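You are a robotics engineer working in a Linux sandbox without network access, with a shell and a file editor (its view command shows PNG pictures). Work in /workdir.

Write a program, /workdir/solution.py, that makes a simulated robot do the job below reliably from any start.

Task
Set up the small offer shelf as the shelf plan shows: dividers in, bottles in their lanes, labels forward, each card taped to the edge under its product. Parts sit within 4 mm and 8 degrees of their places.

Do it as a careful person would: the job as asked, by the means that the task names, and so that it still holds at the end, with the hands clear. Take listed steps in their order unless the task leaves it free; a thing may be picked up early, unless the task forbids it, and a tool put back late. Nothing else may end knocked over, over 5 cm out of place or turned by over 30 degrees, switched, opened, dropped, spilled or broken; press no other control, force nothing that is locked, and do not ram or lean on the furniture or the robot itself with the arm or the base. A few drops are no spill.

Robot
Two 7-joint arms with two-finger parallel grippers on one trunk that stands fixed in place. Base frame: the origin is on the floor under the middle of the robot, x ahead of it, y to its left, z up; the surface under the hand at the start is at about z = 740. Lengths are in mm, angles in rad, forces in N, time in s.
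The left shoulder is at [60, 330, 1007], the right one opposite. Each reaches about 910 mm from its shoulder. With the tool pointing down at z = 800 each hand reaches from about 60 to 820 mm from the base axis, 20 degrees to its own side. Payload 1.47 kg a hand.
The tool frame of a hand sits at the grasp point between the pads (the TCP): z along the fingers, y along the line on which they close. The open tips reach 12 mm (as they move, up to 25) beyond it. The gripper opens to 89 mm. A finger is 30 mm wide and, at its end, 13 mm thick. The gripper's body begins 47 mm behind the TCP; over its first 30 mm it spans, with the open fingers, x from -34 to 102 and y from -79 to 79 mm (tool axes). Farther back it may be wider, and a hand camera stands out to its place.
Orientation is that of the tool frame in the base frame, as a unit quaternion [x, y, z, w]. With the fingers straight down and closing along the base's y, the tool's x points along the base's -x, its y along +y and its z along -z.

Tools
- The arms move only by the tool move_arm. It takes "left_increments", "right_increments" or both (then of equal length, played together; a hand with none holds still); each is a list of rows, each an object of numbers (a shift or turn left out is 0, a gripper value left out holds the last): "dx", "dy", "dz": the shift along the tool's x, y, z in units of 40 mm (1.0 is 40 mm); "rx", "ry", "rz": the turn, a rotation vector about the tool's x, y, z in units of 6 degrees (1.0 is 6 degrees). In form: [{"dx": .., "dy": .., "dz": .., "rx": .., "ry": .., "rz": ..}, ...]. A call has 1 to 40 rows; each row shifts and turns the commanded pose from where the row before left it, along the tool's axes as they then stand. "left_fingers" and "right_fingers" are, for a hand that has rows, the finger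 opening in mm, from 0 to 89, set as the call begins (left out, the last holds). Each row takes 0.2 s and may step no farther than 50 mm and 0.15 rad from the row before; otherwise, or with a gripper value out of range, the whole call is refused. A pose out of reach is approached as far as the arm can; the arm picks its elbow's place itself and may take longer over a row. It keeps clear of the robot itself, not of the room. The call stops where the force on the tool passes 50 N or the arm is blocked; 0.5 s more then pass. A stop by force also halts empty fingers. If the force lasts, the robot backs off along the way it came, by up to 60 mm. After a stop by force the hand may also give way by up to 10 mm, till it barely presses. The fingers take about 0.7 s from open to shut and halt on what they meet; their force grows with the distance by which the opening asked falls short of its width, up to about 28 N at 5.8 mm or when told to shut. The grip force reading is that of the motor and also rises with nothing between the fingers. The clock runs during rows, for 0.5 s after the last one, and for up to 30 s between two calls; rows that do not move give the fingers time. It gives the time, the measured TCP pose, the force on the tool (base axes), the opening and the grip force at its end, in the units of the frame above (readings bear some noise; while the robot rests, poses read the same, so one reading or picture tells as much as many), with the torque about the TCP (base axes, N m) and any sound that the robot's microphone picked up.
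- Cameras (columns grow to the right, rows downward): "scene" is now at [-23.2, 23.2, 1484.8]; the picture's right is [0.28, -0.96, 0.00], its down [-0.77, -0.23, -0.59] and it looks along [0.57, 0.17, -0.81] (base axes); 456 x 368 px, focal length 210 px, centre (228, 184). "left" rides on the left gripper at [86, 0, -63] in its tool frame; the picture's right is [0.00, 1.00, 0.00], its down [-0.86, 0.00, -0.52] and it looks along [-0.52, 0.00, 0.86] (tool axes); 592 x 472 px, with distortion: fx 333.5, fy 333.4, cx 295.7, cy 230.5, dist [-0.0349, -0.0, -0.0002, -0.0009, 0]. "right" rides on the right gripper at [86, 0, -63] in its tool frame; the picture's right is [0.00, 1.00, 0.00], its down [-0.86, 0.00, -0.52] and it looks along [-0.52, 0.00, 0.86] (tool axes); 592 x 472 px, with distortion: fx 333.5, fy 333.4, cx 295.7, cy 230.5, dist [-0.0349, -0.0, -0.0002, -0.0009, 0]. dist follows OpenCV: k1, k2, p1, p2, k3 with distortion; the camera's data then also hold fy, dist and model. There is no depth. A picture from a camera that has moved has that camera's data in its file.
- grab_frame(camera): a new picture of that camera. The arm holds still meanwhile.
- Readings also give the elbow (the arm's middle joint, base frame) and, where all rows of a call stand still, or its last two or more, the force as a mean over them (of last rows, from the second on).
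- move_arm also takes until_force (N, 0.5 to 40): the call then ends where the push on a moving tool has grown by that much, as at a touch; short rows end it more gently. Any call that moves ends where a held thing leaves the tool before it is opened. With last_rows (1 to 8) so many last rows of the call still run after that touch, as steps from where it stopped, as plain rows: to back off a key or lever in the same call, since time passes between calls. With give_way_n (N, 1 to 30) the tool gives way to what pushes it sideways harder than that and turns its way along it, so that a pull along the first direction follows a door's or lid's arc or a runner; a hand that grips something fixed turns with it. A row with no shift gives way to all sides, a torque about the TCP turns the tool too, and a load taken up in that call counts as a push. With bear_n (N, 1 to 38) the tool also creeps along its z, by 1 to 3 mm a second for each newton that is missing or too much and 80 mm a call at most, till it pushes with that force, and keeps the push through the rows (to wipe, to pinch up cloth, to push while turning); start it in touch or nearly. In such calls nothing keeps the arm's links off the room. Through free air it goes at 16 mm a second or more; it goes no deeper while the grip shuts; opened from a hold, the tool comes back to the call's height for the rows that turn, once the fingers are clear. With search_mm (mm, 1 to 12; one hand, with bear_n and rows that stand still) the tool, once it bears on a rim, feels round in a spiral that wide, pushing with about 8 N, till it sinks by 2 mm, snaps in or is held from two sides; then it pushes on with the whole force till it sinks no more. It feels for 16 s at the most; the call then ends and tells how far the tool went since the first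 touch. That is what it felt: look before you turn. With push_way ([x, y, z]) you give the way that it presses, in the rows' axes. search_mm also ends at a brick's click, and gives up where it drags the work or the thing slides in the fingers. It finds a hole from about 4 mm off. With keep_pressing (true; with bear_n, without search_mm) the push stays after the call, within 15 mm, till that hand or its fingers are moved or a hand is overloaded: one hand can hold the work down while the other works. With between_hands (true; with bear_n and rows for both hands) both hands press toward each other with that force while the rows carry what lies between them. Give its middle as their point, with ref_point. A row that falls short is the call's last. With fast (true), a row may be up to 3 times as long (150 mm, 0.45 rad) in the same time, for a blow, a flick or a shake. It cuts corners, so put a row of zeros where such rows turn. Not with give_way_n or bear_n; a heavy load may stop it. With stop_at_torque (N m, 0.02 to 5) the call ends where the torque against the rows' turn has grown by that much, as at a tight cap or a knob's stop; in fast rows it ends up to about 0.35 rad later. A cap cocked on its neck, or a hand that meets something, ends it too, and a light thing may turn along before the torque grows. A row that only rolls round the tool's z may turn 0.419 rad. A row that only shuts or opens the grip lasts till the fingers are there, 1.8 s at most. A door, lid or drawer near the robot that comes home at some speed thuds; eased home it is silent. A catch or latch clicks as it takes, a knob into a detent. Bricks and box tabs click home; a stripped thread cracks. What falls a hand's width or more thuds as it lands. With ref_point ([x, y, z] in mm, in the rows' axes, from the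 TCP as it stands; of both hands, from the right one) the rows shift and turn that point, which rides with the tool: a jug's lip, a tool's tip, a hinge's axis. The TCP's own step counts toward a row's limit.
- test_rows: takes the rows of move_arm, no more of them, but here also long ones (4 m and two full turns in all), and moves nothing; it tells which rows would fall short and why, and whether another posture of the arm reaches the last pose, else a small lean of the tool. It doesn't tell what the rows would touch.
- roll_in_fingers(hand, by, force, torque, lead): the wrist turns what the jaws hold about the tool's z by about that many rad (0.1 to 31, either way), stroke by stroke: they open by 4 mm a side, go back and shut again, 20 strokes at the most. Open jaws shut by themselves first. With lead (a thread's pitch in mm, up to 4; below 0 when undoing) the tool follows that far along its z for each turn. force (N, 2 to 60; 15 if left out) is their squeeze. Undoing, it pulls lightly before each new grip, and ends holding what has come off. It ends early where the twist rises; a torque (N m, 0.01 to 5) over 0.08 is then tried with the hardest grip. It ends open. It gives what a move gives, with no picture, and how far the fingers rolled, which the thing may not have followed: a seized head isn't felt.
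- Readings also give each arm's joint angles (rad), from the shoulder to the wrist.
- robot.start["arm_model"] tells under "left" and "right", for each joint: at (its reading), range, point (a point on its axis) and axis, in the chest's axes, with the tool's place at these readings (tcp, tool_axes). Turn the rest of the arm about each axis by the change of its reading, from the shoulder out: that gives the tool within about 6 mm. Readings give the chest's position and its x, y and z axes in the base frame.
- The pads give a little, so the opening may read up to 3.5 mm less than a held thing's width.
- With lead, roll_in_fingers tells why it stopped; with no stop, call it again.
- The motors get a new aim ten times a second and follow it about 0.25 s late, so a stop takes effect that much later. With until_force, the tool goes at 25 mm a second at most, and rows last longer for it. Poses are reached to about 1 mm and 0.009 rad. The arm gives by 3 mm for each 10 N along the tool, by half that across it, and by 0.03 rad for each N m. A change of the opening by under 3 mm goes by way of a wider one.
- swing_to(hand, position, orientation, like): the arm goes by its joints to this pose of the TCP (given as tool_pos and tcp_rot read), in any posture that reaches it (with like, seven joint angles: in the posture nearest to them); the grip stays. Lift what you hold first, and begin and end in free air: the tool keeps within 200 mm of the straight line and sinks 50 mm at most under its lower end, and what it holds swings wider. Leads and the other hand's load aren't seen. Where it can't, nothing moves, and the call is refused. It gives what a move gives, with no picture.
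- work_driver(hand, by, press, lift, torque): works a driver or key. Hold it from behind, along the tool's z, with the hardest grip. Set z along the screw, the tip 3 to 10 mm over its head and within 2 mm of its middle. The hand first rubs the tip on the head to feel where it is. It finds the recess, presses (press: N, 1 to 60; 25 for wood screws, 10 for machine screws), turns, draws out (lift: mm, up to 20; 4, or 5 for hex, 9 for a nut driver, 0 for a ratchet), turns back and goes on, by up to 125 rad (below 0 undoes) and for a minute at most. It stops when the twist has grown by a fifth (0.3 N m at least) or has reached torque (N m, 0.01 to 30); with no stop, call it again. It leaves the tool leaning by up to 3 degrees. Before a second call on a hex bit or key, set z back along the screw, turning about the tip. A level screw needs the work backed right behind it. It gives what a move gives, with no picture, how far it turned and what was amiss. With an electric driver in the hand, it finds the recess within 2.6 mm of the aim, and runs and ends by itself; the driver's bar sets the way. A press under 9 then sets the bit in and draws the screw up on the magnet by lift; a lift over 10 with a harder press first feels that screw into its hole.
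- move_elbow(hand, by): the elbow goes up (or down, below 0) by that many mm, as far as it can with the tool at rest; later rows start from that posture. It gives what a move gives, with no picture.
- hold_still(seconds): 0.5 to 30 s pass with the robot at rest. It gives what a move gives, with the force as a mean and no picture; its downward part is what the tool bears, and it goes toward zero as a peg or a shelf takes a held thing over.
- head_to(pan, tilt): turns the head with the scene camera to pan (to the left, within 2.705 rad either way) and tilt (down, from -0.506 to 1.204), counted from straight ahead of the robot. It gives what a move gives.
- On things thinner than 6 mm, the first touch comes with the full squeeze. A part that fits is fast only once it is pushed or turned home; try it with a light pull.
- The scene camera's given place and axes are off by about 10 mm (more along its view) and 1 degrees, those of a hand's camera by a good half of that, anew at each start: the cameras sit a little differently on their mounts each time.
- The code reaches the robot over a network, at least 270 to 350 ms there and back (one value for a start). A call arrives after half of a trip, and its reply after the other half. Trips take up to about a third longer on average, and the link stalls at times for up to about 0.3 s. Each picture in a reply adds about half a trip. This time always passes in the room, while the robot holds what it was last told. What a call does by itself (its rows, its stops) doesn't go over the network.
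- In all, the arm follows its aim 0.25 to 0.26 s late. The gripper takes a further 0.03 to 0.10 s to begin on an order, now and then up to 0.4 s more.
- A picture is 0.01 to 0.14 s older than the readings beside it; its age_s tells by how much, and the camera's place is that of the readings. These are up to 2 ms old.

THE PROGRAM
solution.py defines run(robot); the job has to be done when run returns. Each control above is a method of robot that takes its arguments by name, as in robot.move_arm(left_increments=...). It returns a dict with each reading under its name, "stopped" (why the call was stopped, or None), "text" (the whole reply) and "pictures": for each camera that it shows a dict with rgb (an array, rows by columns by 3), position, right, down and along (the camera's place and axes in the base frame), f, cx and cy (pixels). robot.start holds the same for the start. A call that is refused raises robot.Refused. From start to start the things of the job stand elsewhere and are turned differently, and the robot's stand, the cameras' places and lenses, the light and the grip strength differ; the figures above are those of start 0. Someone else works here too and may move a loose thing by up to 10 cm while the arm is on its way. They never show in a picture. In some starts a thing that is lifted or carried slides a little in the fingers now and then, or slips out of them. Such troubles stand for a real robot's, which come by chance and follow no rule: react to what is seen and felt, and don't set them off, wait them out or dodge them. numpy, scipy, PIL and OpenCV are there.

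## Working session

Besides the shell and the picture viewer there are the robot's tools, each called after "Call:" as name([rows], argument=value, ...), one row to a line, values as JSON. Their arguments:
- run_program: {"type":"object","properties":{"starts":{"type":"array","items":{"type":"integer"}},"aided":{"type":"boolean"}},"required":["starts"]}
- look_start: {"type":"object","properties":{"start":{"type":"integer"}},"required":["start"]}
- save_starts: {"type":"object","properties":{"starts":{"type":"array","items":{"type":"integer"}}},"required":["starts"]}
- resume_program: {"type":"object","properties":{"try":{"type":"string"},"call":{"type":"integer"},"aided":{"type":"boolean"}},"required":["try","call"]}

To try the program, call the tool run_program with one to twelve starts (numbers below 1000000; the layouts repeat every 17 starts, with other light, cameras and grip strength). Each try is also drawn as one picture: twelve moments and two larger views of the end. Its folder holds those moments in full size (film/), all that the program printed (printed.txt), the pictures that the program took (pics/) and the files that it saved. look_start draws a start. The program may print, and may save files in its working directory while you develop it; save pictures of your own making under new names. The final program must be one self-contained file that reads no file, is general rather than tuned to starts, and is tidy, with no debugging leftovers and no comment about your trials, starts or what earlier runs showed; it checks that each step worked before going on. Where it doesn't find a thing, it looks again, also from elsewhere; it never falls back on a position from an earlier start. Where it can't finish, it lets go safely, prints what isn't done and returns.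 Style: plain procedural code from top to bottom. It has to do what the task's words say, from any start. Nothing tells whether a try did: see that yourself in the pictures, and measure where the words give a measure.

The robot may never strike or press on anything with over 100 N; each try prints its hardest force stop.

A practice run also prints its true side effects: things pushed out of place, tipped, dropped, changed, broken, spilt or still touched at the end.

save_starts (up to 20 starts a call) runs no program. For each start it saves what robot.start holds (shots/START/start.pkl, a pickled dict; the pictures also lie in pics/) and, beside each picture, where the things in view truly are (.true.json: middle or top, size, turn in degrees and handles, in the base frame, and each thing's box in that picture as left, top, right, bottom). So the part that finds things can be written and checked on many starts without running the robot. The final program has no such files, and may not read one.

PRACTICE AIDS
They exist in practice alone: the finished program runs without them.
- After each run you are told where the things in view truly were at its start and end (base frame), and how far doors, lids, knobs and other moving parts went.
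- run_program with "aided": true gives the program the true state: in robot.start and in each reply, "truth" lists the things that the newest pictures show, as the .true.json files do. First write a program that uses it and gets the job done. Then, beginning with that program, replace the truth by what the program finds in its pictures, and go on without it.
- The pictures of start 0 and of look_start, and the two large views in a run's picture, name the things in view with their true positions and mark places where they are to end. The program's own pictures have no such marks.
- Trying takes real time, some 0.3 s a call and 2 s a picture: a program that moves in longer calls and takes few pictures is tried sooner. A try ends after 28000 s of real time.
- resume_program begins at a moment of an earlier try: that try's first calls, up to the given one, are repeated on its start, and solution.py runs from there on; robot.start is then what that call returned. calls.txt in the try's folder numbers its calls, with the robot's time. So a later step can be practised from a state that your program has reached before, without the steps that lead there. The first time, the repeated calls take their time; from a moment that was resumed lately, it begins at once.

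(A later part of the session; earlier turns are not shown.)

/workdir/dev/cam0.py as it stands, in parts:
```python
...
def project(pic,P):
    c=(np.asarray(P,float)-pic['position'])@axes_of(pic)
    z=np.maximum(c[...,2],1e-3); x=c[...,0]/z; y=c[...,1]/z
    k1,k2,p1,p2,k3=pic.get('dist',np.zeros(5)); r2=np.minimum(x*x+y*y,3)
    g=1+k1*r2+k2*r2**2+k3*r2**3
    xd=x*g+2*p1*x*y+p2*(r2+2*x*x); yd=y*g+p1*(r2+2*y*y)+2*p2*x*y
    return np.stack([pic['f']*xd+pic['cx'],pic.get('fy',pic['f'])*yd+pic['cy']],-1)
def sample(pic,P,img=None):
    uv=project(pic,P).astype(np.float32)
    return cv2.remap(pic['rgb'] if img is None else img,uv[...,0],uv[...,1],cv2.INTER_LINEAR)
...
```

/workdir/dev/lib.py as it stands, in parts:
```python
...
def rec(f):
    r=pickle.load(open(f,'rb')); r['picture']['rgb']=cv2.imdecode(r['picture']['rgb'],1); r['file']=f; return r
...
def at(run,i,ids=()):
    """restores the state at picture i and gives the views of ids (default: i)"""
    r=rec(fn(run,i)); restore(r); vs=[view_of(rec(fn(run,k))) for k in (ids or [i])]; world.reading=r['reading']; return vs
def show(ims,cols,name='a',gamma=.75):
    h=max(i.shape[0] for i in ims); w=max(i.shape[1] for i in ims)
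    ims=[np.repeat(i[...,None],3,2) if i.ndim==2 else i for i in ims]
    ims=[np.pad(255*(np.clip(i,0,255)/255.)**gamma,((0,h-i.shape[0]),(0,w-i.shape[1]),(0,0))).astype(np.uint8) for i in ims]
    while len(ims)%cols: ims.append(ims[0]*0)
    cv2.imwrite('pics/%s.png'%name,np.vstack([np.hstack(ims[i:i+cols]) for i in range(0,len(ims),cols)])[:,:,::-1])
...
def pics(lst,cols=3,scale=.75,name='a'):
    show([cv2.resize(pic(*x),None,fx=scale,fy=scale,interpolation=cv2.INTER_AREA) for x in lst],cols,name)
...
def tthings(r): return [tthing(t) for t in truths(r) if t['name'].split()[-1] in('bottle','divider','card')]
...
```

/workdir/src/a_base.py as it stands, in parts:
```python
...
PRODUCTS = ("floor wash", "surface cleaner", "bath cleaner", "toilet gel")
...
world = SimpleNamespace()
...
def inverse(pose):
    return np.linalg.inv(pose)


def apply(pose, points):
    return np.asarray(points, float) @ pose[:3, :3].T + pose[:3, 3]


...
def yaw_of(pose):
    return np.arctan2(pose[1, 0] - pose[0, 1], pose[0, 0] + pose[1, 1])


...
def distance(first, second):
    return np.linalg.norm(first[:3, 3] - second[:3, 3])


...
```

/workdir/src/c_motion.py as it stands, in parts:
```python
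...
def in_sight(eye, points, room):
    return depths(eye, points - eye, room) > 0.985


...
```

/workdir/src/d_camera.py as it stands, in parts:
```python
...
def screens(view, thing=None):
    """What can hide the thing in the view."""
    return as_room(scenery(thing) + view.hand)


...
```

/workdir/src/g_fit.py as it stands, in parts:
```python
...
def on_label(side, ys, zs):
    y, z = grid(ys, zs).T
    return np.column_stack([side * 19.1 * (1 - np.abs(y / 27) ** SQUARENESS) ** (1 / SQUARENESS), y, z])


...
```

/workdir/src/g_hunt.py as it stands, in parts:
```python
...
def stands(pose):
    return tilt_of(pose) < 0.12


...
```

```bash
cd /workdir; export OMP_NUM_THREADS=1 OPENBLAS_NUM_THREADS=1; grep -n "MOVE surface cleaner bottle" -A48 runs/026_start40/moves.txt | cut -c1-190 | head -110; tail -32 runs/026_start40/moves.txt | cut -c1-200
```

```text
219:## MOVE surface cleaner bottle [ 181.17   62.64 -103.9 ] -> [121.  54.   0.]
220-178 move_arm t=491.1 r 13 [ 379.9 -560.9 1130.2] w 16.7 F [0.4, 0.4, -0.6] q [-0.3, -0.3, -0.3, 1.8, -0.1, 1.6, 0.0]  
221-179 move_arm t=498.5 l 29 [627.1  22.8 952.5] w 88.6 F [0.5, -0.5, -0.6] q [-0.2, 0.6, 0.9, 1.5, -0.6, 1.0, -0.5]  
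222-180 pic v57 left ['look_from', 'look_at_face', 'view_face']
223-181 move_elbow t=500.4 l 0 [627.2  22.9 952.5] w 88.6 F [-0.4, 0.2, 0.9] q [0.1, 0.5, 0.5, 1.6, -0.3, 0.9, -0.7]  ['left hand out of reach, approached as far as the arm can: row 1']
224-## v57 confirm surface cleaner bottle 0.88 [ 66  55 142] [ 71  64 154] d [0.12 0.1  0.04] [ 0.09 -0.05  0.46] mid [650.87  53.71 816.07]
225-182 move_arm t=510.0 l 16 [651.   53.3 955.7] w 50.7 F [0.8, -0.6, -1.0] q [0.3, 0.7, 0.3, 1.1, -0.2, 1.4, 0.5]  
226-183 pic v58 left ['take', 'move_thing', 'move_thing']
227-## v58 confirm surface cleaner bottle 0.80 [ 49 127 108] [ 64 158 123] d [-0.3  -0.05 -0.13] [-0.07  0.06  0.38] mid [650.86  53.93 815.94]
228-184 move_arm t=514.4 l 3 [651.3  52.3 937.2] w 50.7 F [0.2, -0.3, -0.9] q [0.3, 0.7, 0.3, 1.1, -0.2, 1.3, 0.5]  
229-185 move_arm t=515.8 l 3 [651.2  53.4 938.4] w 50.7 F [-0.3, 0.6, -0.9] q [0.3, 0.7, 0.3, 1.1, -0.2, 1.3, 0.5]  
230-186 move_arm t=518.9 l 11 [650.   51.7 896.1] w 50.7 F [0.2, 0.5, 0.2] q [0.3, 0.7, 0.3, 1.2, -0.2, 1.2, 0.5]  
231-187 move_arm t=520.3 l 3 [652.   54.  895.8] w 50.7 F [0.8, -0.2, 0.6] q [0.3, 0.7, 0.3, 1.2, -0.2, 1.2, 0.5]  
232-188 move_arm t=522.3 l 4 [652.   54.1 895.8] w 26.1 F [-0.3, -0.4, 0.4] q [0.3, 0.7, 0.3, 1.2, -0.2, 1.2, 0.5]  
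233-189 move_arm t=524.5 l 7 [664.5  55.  896.4] w 26.1 F [-0.2, -0.1, -1.3] q [0.3, 0.8, 0.3, 1.1, -0.2, 1.2, 0.5]  
234-190 move_arm t=526.5 l 6 [665.4  56.4 925.8] w 26.1 F [0.1, -0.7, -2.4] q [0.3, 0.8, 0.3, 1.1, -0.2, 1.3, 0.5]  
235-191 move_arm t=536.9 l 27 [ 500.2   45.  1053.6] w 26.1 F [0.2, -0.3, -2.2] q [0.5, 0.2, 0.1, 1.6, -0.0, 1.4, 1.9]  
236-192 move_arm t=541.8 r 16 [ 678.5  -75.7 1044.3] w 16.7 F [0.5, -0.6, -0.2] q [0.1, 0.7, 0.1, 1.0, 0.7, 1.5, -0.0]  
237-193 pic v59 right ['look_from', 'look_at_face', 'set_down']
238-194 pic v60 left ['watch', 'set_down', 'deliver']
239-195 pic v61 right ['watch', 'set_down', 'deliver']
240-## v61 load surface cleaner bottle 0.74 [105  26] [126  41] d [-0.45  0.43 -0.41] [0.23 0.06 1.5 ] mid [499.73  44.45 973.13]
241-196 move_arm t=547.2 l 7 [ 590.5   46.7 1024.4] w 26.1 F [0.0, 0.3, -2.0] q [0.4, 0.4, 0.1, 1.3, -0.0, 1.4, 1.8]  
242-197 move_arm t=548.6 l 3 [ 591.6   45.3 1023.9] w 26.1 F [-0.3, -0.2, -2.4] q [0.4, 0.5, 0.1, 1.3, -0.0, 1.4, 1.8]  
243-198 move_arm t=550.0 l 3 [ 591.4   46.2 1024.6] w 26.1 F [0.0, 0.0, -2.4] q [0.4, 0.5, 0.1, 1.3, -0.0, 1.4, 1.8]  
244-199 move_arm t=551.4 l 3 [ 591.7   45.2 1024.2] w 26.1 F [-0.6, -0.3, -1.5] q [0.4, 0.5, 0.1, 1.3, -0.0, 1.4, 1.8]  
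245-200 move_arm t=552.8 l 3 [ 591.6   46.3 1025.2] w 26.1 F [0.8, -1.0, -2.1] q [0.4, 0.5, 0.1, 1.3, -0.0, 1.4, 1.8]  
246-201 move_arm t=554.2 l 3 [ 591.7   46.2 1023.2] w 26.1 F [0.6, 0.0, -2.3] q [0.4, 0.5, 0.1, 1.3, -0.0, 1.4, 1.8]  
247-202 move_arm t=555.6 l 3 [ 590.8   46.3 1023.6] w 26.1 F [-0.1, -0.1, -2.7] q [0.4, 0.4, 0.1, 1.3, -0.0, 1.4, 1.8]  
248-203 move_arm t=557.9 l 7 [ 590.9   47.3 1007.2] w 26.1 F [0.6, -0.1, -2.3] q [0.4, 0.4, 0.1, 1.3, -0.0, 1.4, 1.8]  
249-204 move_arm t=560.5 l 15 [ 591.4   46.  1001.2] w 26.1 F [0.0, -0.4, -1.8] q [0.4, 0.4, 0.1, 1.3, -0.0, 1.3, 1.8] stopped in row 9 (left hand): the force on the tool changed by as much 
250-205 pic v62 left ['watch', 'stand_bottle', 'set_down']
251-206 pic v63 right ['watch', 'stand_bottle', 'set_down']
252-## v63 load surface cleaner bottle 0.76 [107  63] [126  88] d [ 0.68 -0.16  0.21] [-0.2  -0.22  0.22] mid [591.34  45.05 921.14]
253-207 move_arm t=564.7 l 2 [ 590.5   46.1 1001.1] w 38.3 F [0.2, -0.2, -0.3] q [0.4, 0.4, 0.1, 1.4, -0.0, 1.3, 1.8]  
254-208 move_arm t=566.9 l 7 [ 590.1   45.8 1061. ] w 38.3 F [0.1, -0.2, -0.1] q [0.4, 0.5, 0.1, 1.1, -0.0, 1.5, 1.8]  
255-209 pic v64 left ['watch', 'set_down', 'deliver']
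256-210 pic v65 right ['watch', 'set_down', 'deliver']
257-## v65 confirm surface cleaner bottle 0.76 [112  73] [122 110] d [ 0.32 -0.05  0.43] [ 0.02 -0.02 -0.47] mid [592.01  44.68 920.36]
258-## MOVE floor wash bottle [ -19.76  -99.65 -103.86] -> [121. 162.   0.]
259-211 move_arm t=572.7 l 16 [ 375.6  557.  1130.6] w 38.3 F [-0.2, -0.5, 0.4] q [-0.0, -0.3, -0.5, 1.9, -0.1, 1.6, 0.1]  
260-212 swing_to t=574.4 l 0 [ 375.7  557.  1130.4] w 38.3 F [-0.4, 0.3, 0.1] q [-0.6, -0.3, -0.0, 1.9, -0.0, 1.6, -0.0]  
261-213 move_arm t=580.8 r 27 [ 354.3 -101.   927.2] w 16.7 F [0.2, 1.0, 0.5] q [0.3, -0.6, 0.4, 2.8, 0.3, 0.5, -1.8]  
262-214 pic v66 right ['look_from', 'look_at_face', 'view_face']
263-## v66 confirm floor wash bottle 0.83 [ 52  77 103] [ 59  78 131] d [-0.24 -0.07 -0.17] [-0.01  0.04  1.47] mid [ 449.48 -108.42  815.9 ]
264-215 move_arm t=594.6 r 29 [ 380.3 -559.2 1131.4] w 16.7 F [-0.6, 0.7, -0.9] q [-0.8, -0.3, 0.1, 1.8, 0.0, 1.6, -0.1]  
265-216 move_arm t=599.9 l 19 [ 445.7 -110.5  953.2] w 50.4 F [0.0, -0.7, 0.9] q [0.2, 0.5, 0.8, 1.5, -0.4, 1.3, 1.1]  
266-217 pic v67 left ['take', 'move_thing', 'move_thing']
267-## v67 confirm floor wash bottle 0.87 [ 71 116  81] [ 78 131  90] d [ 0.08 -0.21 -0.09] [ 0.01  0.02 -0.46] mid [ 449.58 -108.64  815.81]
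--
442:## MOVE surface cleaner bottle [-145.01  396.64 -103.95] -> [77. 54.  0.]
443-365 move_arm t=968.9 r 21 [ 379.8 -560.7 1127.7] w 39.6 F [1.0, 0.0, 0.0] q [0.6, -0.5, -0.9, 1.8, -0.4, 1.6, 0.3]  
444-366 swing_to t=971.3 r 0 [ 379.7 -560.9 1127.9] w 39.6 F [-0.2, -0.3, 0.0] q [-0.6, -0.3, -0.0, 1.8, -0.0, 1.6, -0.0]  
445-367 move_arm t=975.1 l 14 [363.1 256.2 881.5] w 39.1 F [-0.1, 0.8, 0.1] q [0.4, 0.0, 0.3, 2.4, -0.7, 1.4, 0.8]  
446-368 pic v111 left ['look_from', 'look_at_face', 'view_face']
447-## v111 confirm surface cleaner bottle 0.82 [ 57 138] [ 69 159] d [-0.05 -0.19  0.16] [-0.01 -0.05 -1.85] mid [325.43 388.25 816.14]
448-369 move_arm t=987.6 l 33 [324.3 388.5 958.1] w 51.0 F [0.5, 0.5, 0.6] q [-0.2, -0.7, -0.1, 2.7, -0.0, 1.2, 2.3]  
449-370 pic v112 left ['take', 'move_thing', 'move_thing']
450-## v112 confirm surface cleaner bottle 0.84 [ 58 139 133] [ 69 159 155] d [ 0.12 -0.14 -0.06] [-0.05  0.01 -0.08] mid [325.33 388.38 816.09]
451-371 move_arm t=992.1 l 3 [324.6 388.7 940.7] w 51.0 F [0.1, -0.8, 0.2] q [-0.2, -0.7, -0.1, 2.7, -0.0, 1.1, 2.3]  
452-372 move_arm t=993.5 l 3 [325.7 388.5 937.5] w 51.0 F [-0.4, -0.4, -0.5] q [-0.2, -0.7, -0.1, 2.7, -0.0, 1.1, 2.3]  
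453-373 move_arm t=996.4 l 10 [324.8 388.4 898.4] w 51.0 F [-0.2, -0.1, 0.0] q [-0.2, -0.6, -0.1, 2.8, -0.0, 1.0, 2.3]  
454-374 move_arm t=997.8 l 3 [324.7 388.4 896.3] w 51.0 F [0.1, 0.2, -0.1] q [-0.2, -0.6, -0.1, 2.8, -0.0, 1.0, 2.3]  
455-375 move_arm t=999.8 l 4 [324.8 388.4 896.5] w 26.0 F [0.6, 0.3, 0.0] q [-0.2, -0.6, -0.1, 2.8, -0.0, 1.0, 2.3]  
456-376 move_arm t=1001.8 l 6 [324.5 386.5 924.9] w 26.0 F [0.1, 0.9, -2.3] q [-0.1, -0.7, -0.1, 2.8, -0.1, 1.1, 2.3]  
457-377 move_arm t=1014.2 l 40 [ 495.8   75.1 1073.1] w 26.0 F [-0.3, 1.0, -3.2] q [0.3, 0.1, 0.3, 1.6, -0.0, 1.4, 0.3]  
458-378 move_arm t=1016.0 l 5 [ 499.4   46.5 1057.3] w 26.0 F [-0.4, -0.1, -2.0] q [0.3, 0.2, 0.3, 1.6, -0.1, 1.4, 0.3]  
459-379 move_arm t=1024.8 r 38 [ 400.6  -17.9 1036.5] w 39.6 F [0.7, 0.1, -1.3] q [0.6, -0.4, 0.2, 2.5, -0.1, 0.5, -2.5]  
460-380 pic v113 right ['look_from', 'look_at_face', 'set_down']
461-381 pic v114 left ['watch', 'set_down', 'deliver']
462-382 pic v115 right ['watch', 'set_down', 'deliver']
463-## v115 load surface cleaner bottle 0.71 [124  89] [158 131] d [-1.78 -0.06 -6.62] [-0.09  0.39  0.42] mid [497.55  47.18 970.36]
464-383 move_arm t=1029.8 l 5 [ 549.8   44.3 1033. ] w 26.0 F [-0.6, 0.0, -1.8] q [0.3, 0.3, 0.3, 1.5, -0.1, 1.4, 0.3]  
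465-384 move_arm t=1031.2 l 3 [ 547.6   46.2 1030.8] w 26.0 F [-0.2, 0.8, -1.6] q [0.3, 0.3, 0.3, 1.5, -0.1, 1.3, 0.3]  
466-385 move_arm t=1032.7 l 3 [ 546.9   44.7 1031. ] w 26.0 F [0.6, -0.3, -2.7] q [0.3, 0.3, 0.3, 1.5, -0.1, 1.4, 0.3]  
467-386 move_arm t=1034.1 l 3 [ 547.7   45.1 1030.4] w 26.0 F [0.3, -0.2, -2.4] q [0.3, 0.3, 0.3, 1.5, -0.1, 1.3, 0.3]  
468-387 move_arm t=1036.3 l 7 [ 546.9   46.  1013.7] w 26.0 F [0.0, 1.3, -3.7] q [0.3, 0.3, 0.3, 1.5, -0.1, 1.3, 0.3]  
469-388 move_arm t=1038.8 l 15 [ 546.8   45.6 1008. ] w 26.0 F [0.0, -0.1, -2.3] q [0.3, 0.3, 0.3, 1.6, -0.1, 1.3, 0.3] stopped in row 8 (left hand): the force on the tool changed by as much
470-389 pic v116 left ['watch', 'stand_bottle', 'set_down']
471-390 pic v117 right ['watch', 'stand_bottle', 'set_down']
472-## v117 load surface cleaner bottle 0.85 [ 66 128] [ 71 146] d [-0.68 -0.41  0.41] [-0.11  0.25 -1.01] mid [545.59  45.45 921.36]
473-391 move_arm t=1042.5 l 2 [ 546.9   45.5 1008.3] w 39.7 F [0.4, -0.7, -0.6] q [0.3, 0.3, 0.3, 1.6, -0.1, 1.3, 0.3]  
474-392 move_arm t=1044.8 l 7 [ 545.2   47.  1069. ] w 39.7 F [0.2, 0.0, 0.2] q [0.3, 0.3, 0.3, 1.4, -0.1, 1.5, 0.3]  
475-393 pic v118 left ['watch', 'set_down', 'deliver']
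476-394 pic v119 right ['watch', 'set_down', 'deliver']
477-## v119 confirm surface cleaner bottle 0.90 [ 87 143] [ 90 156] d [1.21 0.3  0.29] [-0.06 -0.03 -0.09] mid [546.75  45.43 920.22]
478-## MOVE floor wash bottle [ 320.7   331.   -104.05] -> [ 77. 162.   0.]
479-395 move_arm t=1054.8 r 38 [ 379.4 -559.3 1130.7] w 39.6 F [0.1, -0.3, 0.8] q [-0.6, -0.3, -0.0, 1.9, -0.0, 1.6, -0.0]  
480-396 move_arm t=1061.5 l 28 [679.6 345.4 912.6] w 39.7 F [-0.6, 0.1, -0.4] q [0.1, 0.3, -0.2, 2.0, -0.0, 0.3, 2.5]  
481-397 pic v120 left ['look_from', 'look_at_face', 'view_face']
482-## v120 confirm floor wash bottle 0.81 [ 78  76 107] [ 82  86 143] d [-0.08  0.59 -0.24] [ 0.08  0.03 -0.25] mid [791.15 322.09 815.64]
483-398 move_arm t=1068.6 l 9 [774.1 342.6 951.5] w 50.3 F [-0.4, -0.5, -0.6] q [-0.1, 0.8, 0.1, 1.0, 0.3, 1.2, 2.0]  
484-399 pic v121 left ['take', 'move_thing', 'move_thing']
485-## v121 confirm floor wash bottle 0.91 [ 74 138 176] [ 86 141 188] d [-0.    0.19 -0.17] [-0.    0.02  3.26] mid [790.98 322.   815.47]
486-400 move_arm t=1072.6 l 3 [775.9 338.  933.9] w 50.3 F [0.5, -0.1, 0.3] q [-0.1, 0.8, 0.1, 1.1, 0.3, 1.1, 2.1]  
487-401 move_arm t=1074.0 l 3 [778.7 335.9 935.6] w 50.3 F [0.6, -0.1, -0.5] q [-0.1, 0.8, 0.1, 1.1, 0.3, 1.1, 2.1]  
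488-402 move_arm t=1077.0 l 11 [788.4 326.3 896.5] w 50.3 F [-0.3, -0.5, 0.1] q [-0.1, 0.8, 0.1, 1.1, 0.3, 1.0, 2.1]  
489-403 move_arm t=1078.4 l 3 [787.3 325.3 895.6] w 50.3 F [0.1, -0.2, -0.1] q [-0.1, 0.8, 0.1, 1.1, 0.3, 1.0, 2.1]  
490-404 move_arm t=1079.8 l 3 [788.  325.5 896.4] w 50.3 F [0.3, -0.5, -0.3] q [-0.1, 0.8, 0.1, 1.1, 0.3, 1.0, 2.1]  
632 move_arm t=1596.5 r 18 [450.3  16.9 845.3] w 0.1 F [-2.0, -0.8, -0.2] q [0.2, 0.3, 0.6, 2.2, -0.9, 0.6, -0.1] stopped in row 12 (right hand): the force on the tool changed by as much as was asked;
633 move_arm t=1597.9 r 3 [435.3  15.1 844.1] w 0.1 F [0.1, 0.2, 0.3] q [0.2, 0.2, 0.6, 2.3, -0.9, 0.5, -0.0]  
634 move_arm t=1599.9 r 6 [407.3  14.9 906.9] w 0.1 F [-0.2, 0.5, 0.4] q [0.2, -0.0, 0.7, 2.3, -0.6, 0.6, -0.3]  
635 move_arm t=1605.5 r 23 [ 380.3 -560.1 1127.3] w 0.1 F [-0.4, 0.6, -0.3] q [-0.4, -0.3, -0.2, 1.9, -0.0, 1.6, 0.0]  
636 move_arm t=1612.8 l 32 [363.1 129.5 988. ] w 39.2 F [0.7, -0.5, 0.6] q [0.7, -0.8, -0.2, 2.8, 0.0, 0.6, -2.0]  
637 pic v173 left ['look_from', 'look', 'look_round']
638 move_arm t=1617.4 l 15 [ 500.8  142.6 1125.7] w 39.2 F [0.0, -1.5, -0.5] q [0.6, -0.2, -0.3, 2.0, 0.4, 1.1, -1.2]  
639 pic v174 left ['look_from', 'look', 'look_round']
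640 move_arm t=1623.5 l 23 [ 377.6  560.3 1129. ] w 39.2 F [1.3, -0.8, 0.7] q [-0.1, -0.3, -0.4, 1.8, -0.1, 1.6, 0.1]  
641 move_arm t=1630.7 r 31 [ 359.8 -151.2  984.1] w 0.1 F [1.1, -0.6, -0.8] q [0.6, -0.9, -0.2, 2.9, 0.1, 0.5, -2.0]  
642 pic v175 right ['look_from', 'look', 'look_round']
643 move_arm t=1635.0 r 14 [ 499.7 -158.3 1124. ] w 0.1 F [1.1, 0.1, 1.0] q [0.5, -0.3, -0.3, 2.0, 0.4, 1.1, -1.2]  
644 pic v176 right ['look_from', 'look', 'look_round']
## v176 review divider 0.90 [23 32 51 32] [28 32 52 32] d [-0.47  0.29  1.02] [-0.44  0.08 -0.33] mid [548.32  99.13 860.8 ]
## v176 review divider 0.56 [ 0  0  0 14] [ 0  0  0 15] d [ 0.11 -0.29  0.52] [ 0.03  0.02 -0.09] mid [ 547.59 -224.15  860.19]
## v176 review divider 0.94 [58 59 57 46] [59 59 60 46] d [-0.27 -0.15 -0.16] [ 0.05 -0.01  0.02] mid [548.24  -8.56 859.9 ]
## v176 review divider 0.89 [53 30 31 32] [53 34 35 32] d [-0.35  0.39 -0.94] [ 0.39 -0.93  0.1 ] mid [ 546.55 -115.95  858.89]
## v176 review divider 0.82 [37 32  8  0] [40 34 10  0] d [-0.65  0.02  0.74] [ 0.65 -0.28 -0.05] mid [547.92 207.05 860.83]
## v176 review floor wash bottle 0.78 [ 8 49 10  0] [14 51 11  0] d [ 0.43 -0.29 -0.  ] [-0.01 -0.01  0.04] mid [589.9  152.2  920.48]
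## v176 review surface cleaner bottle 0.77 [12 64 36 44] [18 68 47 59] d [-0.17  0.19  0.  ] [ 0.03  0.   -0.31] mid [591.85  44.83 920.37]
## v176 review bath cleaner bottle 0.79 [ 81  66 150  68] [118  85 172  78] d [-0.01  0.    0.34] [ 0.04 -0.03 -0.29] mid [546.88 -63.92 920.89]
## v176 review toilet gel bottle 0.78 [32  2 18 49] [36  6 24 54] d [-0.28 -0.68 -0.08] [-0.05 -0.03 -0.96] mid [ 547.76 -170.5   920.17]
## v176 review floor wash bottle 0.81 [87 62 56  4] [107  67  69   6] d [0.12 0.26 0.16] [0.05 0.05 1.  ] mid [546.68 152.19 920.64]
## v176 review surface cleaner bottle 0.82 [134  73  99  77] [161  78 137  82] d [ 0.07 -0.19  0.23] [ 0.04 -0.02  0.33] mid [546.79  45.2  920.46]
## v176 review bath cleaner bottle 0.83 [32 48 45 62] [36 55 57 68] d [0.22 0.41 0.26] [-0.01  0.01  1.13] mid [590.53 -63.95 920.7 ]
## v176 review toilet gel bottle 0.81 [ 0  0 15 59] [ 0  0 20 61] d [-0.56 -0.29  0.02] [0.03 0.   0.38] mid [ 590.34 -171.29  920.93]
## v176 review floor wash card 0.89 [108  21  37   8] [113  22  37  13] d [ 0.44 -0.24  0.23] [0.26 0.03 0.35] mid [469.07 153.05 818.93]
## v176 review surface cleaner card 0.93 [126  22 124  12] [126  22 126  22] d [ 0.3  -0.21 -0.23] [-0.   -0.27 -0.08] mid [468.9   45.71 818.39]
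## v176 review bath cleaner card 0.96 [126  23 126  20] [126  24 126  21] d [ 0.13  0.15 -0.25] [-0.19 -0.58 -0.26] mid [468.98 -62.62 820.84]
## v176 review toilet gel card 0.81 [73 13 94  0] [ 82  14 112   3] d [ 0.08  0.04 -0.78] [-0.31 -0.5  -0.14] mid [ 468.66 -170.13  817.79]
645 move_arm t=1646.0 l 3 [ 377.6  560.3 1129. ] w 39.2 F [-0.1, -0.2, -0.2] q [-0.1, -0.3, -0.4, 1.8, -0.1, 1.6, 0.1]  
646 move_arm t=1651.1 r 21 [ 378.  -560.6 1129.5] w 0.1 F [-0.4, -0.1, -0.3] q [-0.1, -0.3, -0.4, 1.9, -0.1, 1.6, 0.1]  
```

```bash
cd /workdir; export OMP_NUM_THREADS=1 OPENBLAS_NUM_THREADS=1; cat dev/t_label.py; cat > /tmp/a.py <<'E'
exec(open('/workdir/dev/lib.py').read())
pics([('026_start40',57),('026_start40',58),('026_start40',60),('026_start40',61),('026_start40',173),('026_start40',175)],3,.8)
E
python3 /tmp/a.py
```

```text
exec(open('dev/lib.py').read())
np.set_printoptions(precision=2)
rows=[]
for run in sorted(glob.glob('runs/023_*'))+sorted(glob.glob('runs/021_*')):
    run=run[5:]; L=open('runs/%s/moves.txt'%run).read().split('\n')
    for a,b in zip(L,L[1:]):
        if 'view_face' in a and 'confirm' in b and 'bottle' in b:
            i=int(a.split()[2][1:]); v=at(run,i)[0]; t=v.rec['focus']
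            eye = apply(inverse(t.pose), v.eye) - (0, 0, 60); side = 1 if eye[0] > 0 else -1
            spots = apply(t.pose, on_label(side, range(-14, 15), range(51, 68))); pixels = project(v, spots)
            c1=(sample(v.clear, pixels) > 0.99); c2=in_sight(v.eye, spots, screens(v, t))
            colours = sample(cv2.GaussianBlur(v.rgb, (0, 0), 1.2), pixels[c1]) + 1; raw=colours.mean(0)
            colours /= colours.mean(1, keepdims=True)
            g1,g2=np.ptp(colours, axis=1).mean(), 3 * np.linalg.norm(colours.std(0))
            tr=min([x for x in tthings(v.rec) if x.kind=='bottle'],key=lambda x:distance(x.pose,t.pose)); front=apply(inverse(tr.pose),v.eye)[0]<0
            rows.append((t.product,front,g1+g2,g1,g2,run,i,c1.mean(),c2.mean(),raw,world.cast.get(v.camera)))
for p in PRODUCTS:
    for f in (0,1):
        R=sorted([r for r in rows if r[0]==p and r[1]==f],key=lambda r:r[2]); print(p,'front' if f else 'back',len(R),np.array([r[2] for r in R]))
for r in rows:
    if .18<r[2]<.42 or r[7]<.9 or r[8]<.9: print(r[0],r[1],np.array(r[2:5]),r[5:7],np.array(r[7:9]),r[9].round())
```

View /workdir/pics/a.png

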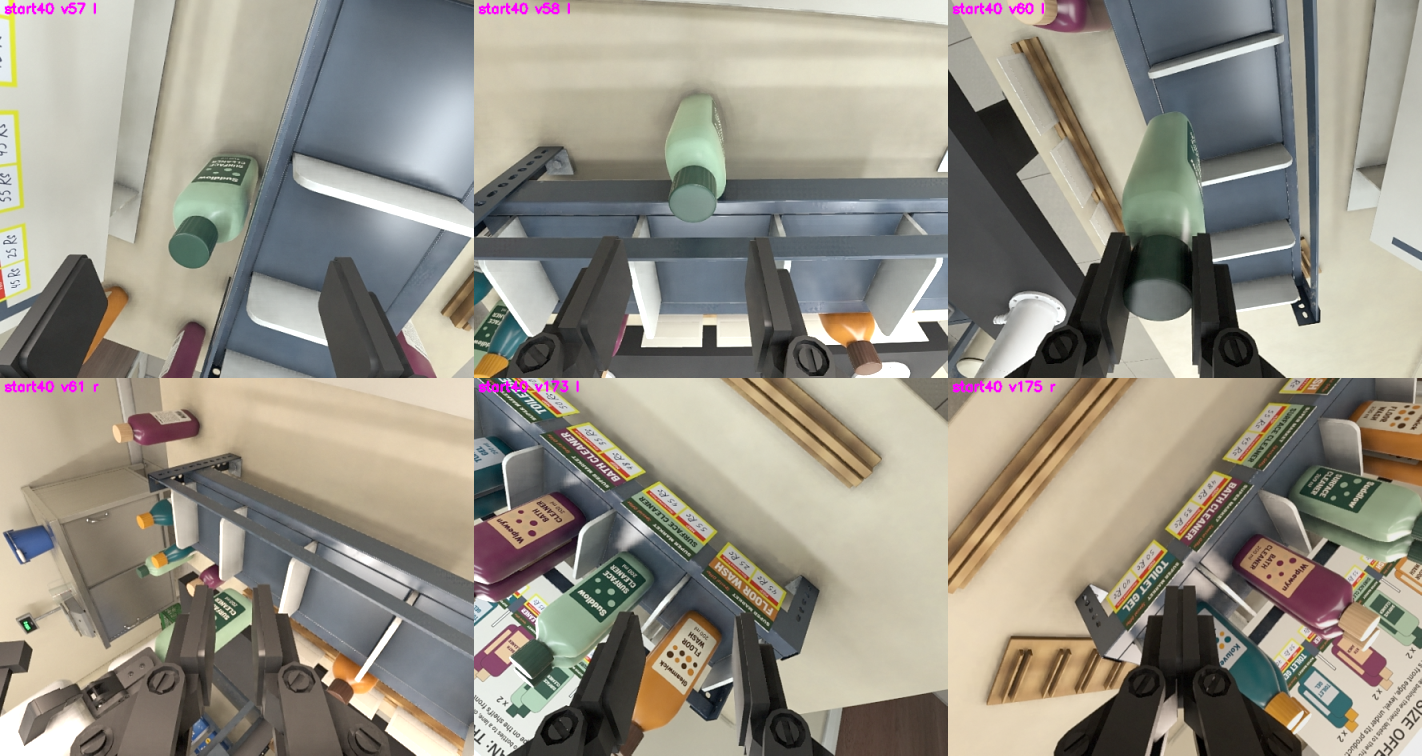

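```bash
cd /workdir; export OMP_NUM_THREADS=1 OPENBLAS_NUM_THREADS=1; cat > dev/mk_labels.py <<'E'
exec(open('dev/lib.py').read())
out=[]
part=int(sys.argv[1])
for run in (sorted(glob.glob('runs/026_*'))+sorted(glob.glob('runs/023_*'))+sorted(glob.glob('runs/021_*')))[part::2]:
    run=run[5:]
    for f in sorted(glob.glob('runs/%s/v*.pkl'%run))[10:]:
        r=pickle.load(open(f,'rb'))
        if r['camera']=='scene' or r['shelf'] is None or r['plan'] is None or not (r['tag'][1]=='look_from'): continue
        v=at(run,int(f[-7:-4]))[0]
        trs=[x for x in tthings(v.rec) if x.kind=='bottle']
        for t in world.things:
            if t.kind!='bottle' or t.pose is None or any(t is l for l in world.load.values()) or not stands(t.pose): continue
            m=[x for x in trs if x.product==t.product and distance(x.pose,t.pose)<3]
            if not m: continue
            tr=m[0]; eye=apply(inverse(t.pose),v.eye)-(0,0,60); side=1 if eye[0]>0 else -1; d=np.linalg.norm(eye)
            if abs(eye[0])<0.3*d or d>450 or abs(np.sin(yaw_of(t.pose)-yaw_of(tr.pose)))>.2: continue
            ys,zs=np.arange(-24,25),np.arange(104,7,-1)
            spots=apply(t.pose,on_label(side,side*ys,zs)); px=project(v,spots)
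            shown=((sample(v.clear,px)>.99)&in_sight(v.eye,spots,screens(v,t))).reshape(len(ys),-1).T
            if shown[30:65,10:-10].mean()<.9: continue
            patch=sample(v.rgb,px).reshape(len(ys),-1,3).transpose(1,0,2)
            out.append(dict(run=run,i=int(f[-7:-4]),product=t.product,front=apply(inverse(tr.pose),v.eye)[0]<0,patch=patch.astype(np.float16),shown=shown,face=abs(eye[0])/d,d=d,focus=t is v.rec['focus']))
pickle.dump(out,open('/tmp/labels%d.pkl'%part,'wb')); print(len(out))
E
python3 dev/mk_labels.py 0 & python3 dev/mk_labels.py 1; wait; cat > /tmp/a.py <<'E'
exec(open('/workdir/dev/lib.py').read())
D=pickle.load(open('/tmp/labels0.pkl','rb'))+pickle.load(open('/tmp/labels1.pkl','rb'))
rng=np.random.default_rng(0); ims=[]
for p in PRODUCTS:
    for f in (1,0):
        R=[d for d in D if d['product']==p and d['front']==f]; print(p,f,len(R))
        R=sorted(R,key=lambda d:d['face']/d['d']); R=[R[int(k)] for k in np.linspace(0,len(R)-1,24)]
        ims+=[d['patch'].astype(np.float32) for d in R]
show(ims,24)
E
python3 /tmp/a.py
```

```text
592
561
floor wash 1 185
floor wash 0 79
surface cleaner 1 253
surface cleaner 0 62
bath cleaner 1 226
bath cleaner 0 102
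toilet gel 1 172
toilet gel 0 74
```

View /workdir/pics/a.png

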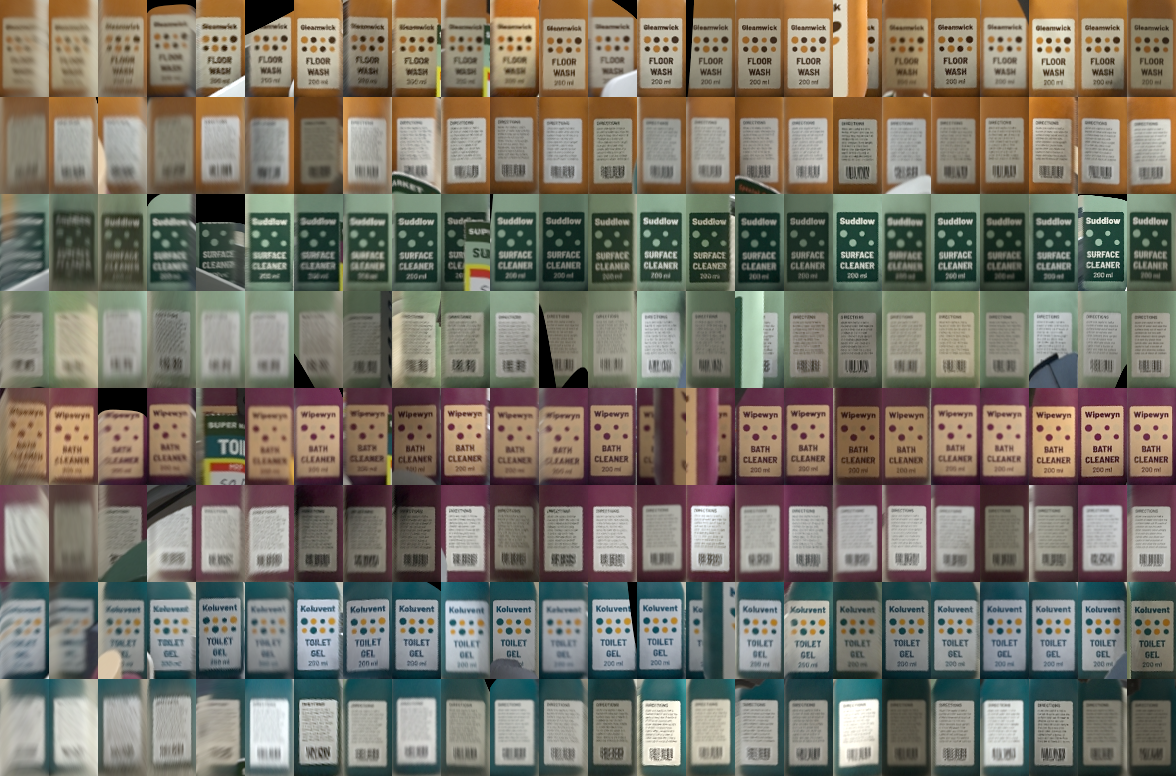

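```bash
cd /workdir; export OMP_NUM_THREADS=1 OPENBLAS_NUM_THREADS=1; cat > /tmp/a.py <<'E'
exec(open('/workdir/dev/lib.py').read())
np.set_printoptions(precision=3)
D=pickle.load(open('/tmp/labels0.pkl','rb'))+pickle.load(open('/tmp/labels1.pkl','rb'))
def feats(d):
    P=d['patch'].astype(np.float32)+4
    L=np.log(cv2.GaussianBlur(P,(0,0),1.3))
    M=L[104-72:104-36,24-13:24+14]   # z 72..37
    col=np.median(M,0,keepdims=True)
    R=M-M.mean(0,keepdims=True)
    con=np.abs(R).mean()
    c=cv2.GaussianBlur(P,(0,0),1.2)[104-67:104-50,10:39].reshape(-1,3); c/=c.mean(1,keepdims=True)
    g=np.ptp(c,axis=1).mean()+3*np.linalg.norm(c.std(0))
    ch=M-M.mean(2,keepdims=True); chv=np.linalg.norm(ch-ch.mean(0,keepdims=True),axis=2).mean()
    body=np.median(L[104-100:104-90,12:37].reshape(-1,3),0); lab=M.reshape(-1,3).mean(0)
    return con,g,chv,(lab-body).mean(),lab[0]-lab[2]
for d in D: d['f']=feats(d)
for k,n in enumerate(('contrast','gaudy','chroma var','rel bright','r-b')):
    print(n)
    for p in PRODUCTS:
        for f in (1,0):
            x=np.array([d['f'][k] for d in D if d['product']==p and d['front']==f and d['face']>.35 and d['d']<380])
            print('  %-16s'%p,f,len(x),np.percentile(x,(0,1,3,10,50,90,97,99,100)))
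bad=sorted([d for d in D if d['front'] and d['face']>.35 and d['d']<380],key=lambda d:d['f'][0])[:24]+sorted([d for d in D if not d['front'] and d['face']>.35 and d['d']<380],key=lambda d:-d['f'][0])[:24]
for d in bad: print(d['run'],d['i'],d['front'],np.array(d['f']),round(d['face'],2),round(d['d']),d['focus'])
show([d['patch'].astype(np.float32) for d in bad],24)
E
python3 /tmp/a.py
```

```text
contrast
  floor wash       1 141 [0.039 0.048 0.055 0.131 0.189 0.22  0.357 0.574 0.683]
  floor wash       0 58 [0.016 0.016 0.017 0.02  0.025 0.038 0.049 0.057 0.058]
  surface cleaner  1 214 [0.02  0.038 0.081 0.322 0.418 0.461 0.484 0.511 0.594]
  surface cleaner  0 43 [0.019 0.019 0.02  0.021 0.026 0.042 0.053 0.117 0.161]
  bath cleaner     1 190 [0.027 0.035 0.048 0.118 0.142 0.17  0.441 0.533 0.627]
  bath cleaner     0 78 [0.013 0.016 0.017 0.02  0.025 0.055 0.06  0.087 0.173]
  toilet gel       1 136 [0.052 0.062 0.086 0.12  0.161 0.193 0.274 0.49  0.506]
  toilet gel       0 55 [0.013 0.015 0.017 0.019 0.025 0.033 0.138 0.244 0.272]
gaudy
  floor wash       1 141 [0.444 0.519 0.605 0.731 0.951 1.31  1.726 1.77  1.783]
  floor wash       0 58 [0.032 0.036 0.039 0.044 0.083 0.195 0.225 0.245 0.253]
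  surface cleaner  1 214 [0.321 0.357 0.399 0.643 0.865 1.029 1.095 1.143 1.389]
  surface cleaner  0 43 [0.03  0.033 0.039 0.051 0.152 0.248 0.301 0.32  0.328]
  bath cleaner     1 190 [0.635 0.702 0.723 0.76  0.882 1.064 1.152 1.276 1.339]
  bath cleaner     0 78 [0.021 0.026 0.03  0.036 0.078 0.225 0.244 0.251 0.267]
  toilet gel       1 136 [0.514 0.53  0.572 0.699 1.048 1.297 1.341 1.447 1.474]
  toilet gel       0 55 [0.029 0.03  0.031 0.034 0.085 0.231 0.268 0.274 0.276]
chroma var
  floor wash       1 141 [0.025 0.027 0.031 0.051 0.082 0.094 0.171 0.335 0.407]
  floor wash       0 58 [0.002 0.003 0.003 0.004 0.005 0.009 0.012 0.013 0.013]
  surface cleaner  1 214 [0.012 0.023 0.033 0.081 0.148 0.191 0.241 0.268 0.31 ]
  surface cleaner  0 43 [0.002 0.002 0.003 0.003 0.005 0.01  0.015 0.017 0.018]
  bath cleaner     1 190 [0.016 0.023 0.026 0.032 0.043 0.057 0.216 0.288 0.384]
  bath cleaner     0 78 [0.002 0.002 0.002 0.003 0.005 0.01  0.015 0.017 0.017]
  toilet gel       1 136 [0.049 0.058 0.072 0.089 0.123 0.166 0.208 0.262 0.268]
  toilet gel       0 55 [0.002 0.002 0.002 0.003 0.005 0.007 0.018 0.032 0.039]
rel bright
  floor wash       1 141 [-0.298  0.015  0.042  0.362  0.489  0.609  0.684  0.991  3.419]
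  floor wash       0 58 [0.527 0.566 0.597 0.659 0.757 0.855 0.867 0.914 0.975]
  surface cleaner  1 214 [-1.14  -1.053 -1.018 -0.971 -0.852 -0.251  0.307  2.505  2.899]
  surface cleaner  0 43 [-0.044 -0.015  0.034  0.166  0.274  0.346  0.361  0.375  0.381]
  bath cleaner     1 190 [-0.66   0.083  0.161  0.603  0.785  0.933  1.031  3.187  3.378]
  bath cleaner     0 78 [0.791 0.828 0.843 0.883 1.115 1.281 1.513 1.593 1.746]
  toilet gel       1 136 [-0.222  0.077  0.267  0.78   1.028  1.237  1.297  3.555  3.602]
  toilet gel       0 55 [0.964 0.985 1.013 1.073 1.3   1.475 1.668 2.579 3.579]
r-b
  floor wash       1 141 [0.082 0.228 0.251 0.276 0.367 0.574 1.105 1.217 1.252]
  floor wash       0 58 [-0.021 -0.019 -0.015  0.011  0.061  0.164  0.21   0.224  0.243]
  surface cleaner  1 214 [-1.092 -0.389 -0.355 -0.307 -0.188  0.043  0.221  0.324  0.348]
  surface cleaner  0 43 [-0.05  -0.039 -0.024 -0.013  0.134  0.215  0.259  0.263  0.263]
  bath cleaner     1 190 [-1.202  0.22   0.354  0.467  0.537  0.707  0.76   0.866  1.522]
  bath cleaner     0 78 [-0.025 -0.025 -0.018 -0.005  0.054  0.205  0.211  0.233  0.252]
  toilet gel       1 136 [-0.629 -0.574 -0.455 -0.112 -0.039  0.112  0.208  0.226  0.312]
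  toilet gel       0 55 [-0.054 -0.034 -0.007  0.003  0.068  0.209  0.256  0.264  0.265]
023_start20 107 True [ 0.02   0.834  0.023 -0.044  0.347] 0.53 379 False
023_start29 99 True [0.027 1.15  0.016 0.237 0.402] 0.81 332 False
023_start30 124 True [ 0.031  0.715  0.012 -0.278  0.044] 0.88 329 False
023_start25 98 True [ 0.032  0.894  0.051 -0.66   0.362] 0.79 271 False
023_start20 116 True [ 0.035  0.698  0.013 -0.278 -0.096] 0.87 331 False
021_start10 14 True [0.035 1.276 0.047 0.994 1.522] 0.78 372 False
023_start30 104 True [0.037 1.277 0.024 0.142 0.497] 0.87 328 False
026_start42 107 True [0.039 1.729 0.026 0.108 0.989] 0.88 339 False
023_start28 105 True [0.04  1.238 0.03  0.226 0.419] 0.88 326 False
023_start27 122 True [0.045 1.779 0.032 0.047 1.095] 0.88 327 False
026_start35 123 True [0.046 1.092 0.024 0.17  0.354] 0.81 319 False
023_start22 201 True [0.049 1.126 0.028 0.142 0.476] 0.87 333 False
023_start25 103 True [0.051 1.081 0.023 0.216 0.416] 0.87 329 False
026_start38 112 True [0.052 1.783 0.03  0.03  1.252] 0.88 322 False
026_start34 95 True [ 0.052  1.461  0.054  0.259 -0.626] 0.86 338 False
026_start40 122 True [0.054 1.674 0.032 0.019 1.025] 0.86 337 False
026_start41 114 True [0.054 1.042 0.026 0.175 0.354] 0.86 338 False
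026_start41 128 True [0.055 1.662 0.025 0.013 1.052] 0.87 331 False
023_start19 148 True [0.058 1.751 0.032 0.085 1.107] 0.87 335 False
021_start5 89 True [ 0.059  1.03   0.052 -0.265 -1.092] 0.83 305 False
026_start43 169 True [0.059 1.757 0.035 0.04  1.113] 0.88 330 False
023_start19 76 True [ 0.061  1.185  0.049  0.177 -0.47 ] 0.87 332 False
023_start29 126 True [0.062 1.709 0.033 0.058 1.166] 0.88 336 False
023_start28 85 True [ 0.062  1.307  0.064  0.42  -0.467] 0.82 324 False
026_start43 120 False [0.272 0.08  0.039 1.025 0.02 ] 0.82 318 False
026_start43 129 False [0.22  0.073 0.027 1.22  0.022] 0.81 251 False
021_start13 66 False [0.173 0.267 0.009 0.893 0.252] 0.47 148 False
023_start19 106 False [ 0.161  0.061  0.018  0.061 -0.05 ] 0.73 247 False
026_start35 62 False [0.088 0.24  0.012 1.345 0.142] 0.5 242 False
021_start13 31 False [0.061 0.246 0.017 0.842 0.183] 0.74 344 False
021_start6 87 False [0.06  0.065 0.006 1.274 0.04 ] 0.69 252 False
023_start19 83 False [0.059 0.09  0.01  1.336 0.05 ] 0.7 250 False
021_start13 22 False [0.058 0.225 0.017 0.791 0.169] 0.53 274 False
023_start20 67 False [0.058 0.189 0.012 0.847 0.128] 0.86 255 False
021_start13 77 False [0.058 0.198 0.014 0.866 0.149] 0.71 266 False
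021_start13 15 False [0.057 0.144 0.016 0.898 0.101] 0.38 359 False
023_start20 66 False [0.057 0.215 0.013 0.796 0.148] 0.74 253 False
023_start28 14 False [ 0.056  0.058  0.01   0.997 -0.019] 0.87 376 False
023_start22 18 False [0.055 0.176 0.013 0.234 0.149] 0.38 282 False
021_start4 26 False [0.055 0.22  0.007 1.299 0.203] 0.61 313 False
023_start28 103 False [0.053 0.063 0.011 0.973 0.043] 0.73 253 False
021_start12 78 False [0.052 0.039 0.007 1.532 0.012] 0.35 297 False
023_start30 93 False [0.052 0.077 0.012 1.002 0.   ] 0.7 261 False
023_start30 18 False [0.048 0.192 0.011 0.983 0.15 ] 0.56 270 False
021_start6 71 False [ 0.048  0.043  0.003  0.024 -0.021] 0.67 250 False
021_start7 15 False [0.046 0.146 0.013 0.754 0.121] 0.84 334 False
023_start19 74 False [0.046 0.059 0.013 0.106 0.042] 0.53 167 False
023_start30 26 False [0.045 0.183 0.009 1.039 0.15 ] 0.75 346 False
```

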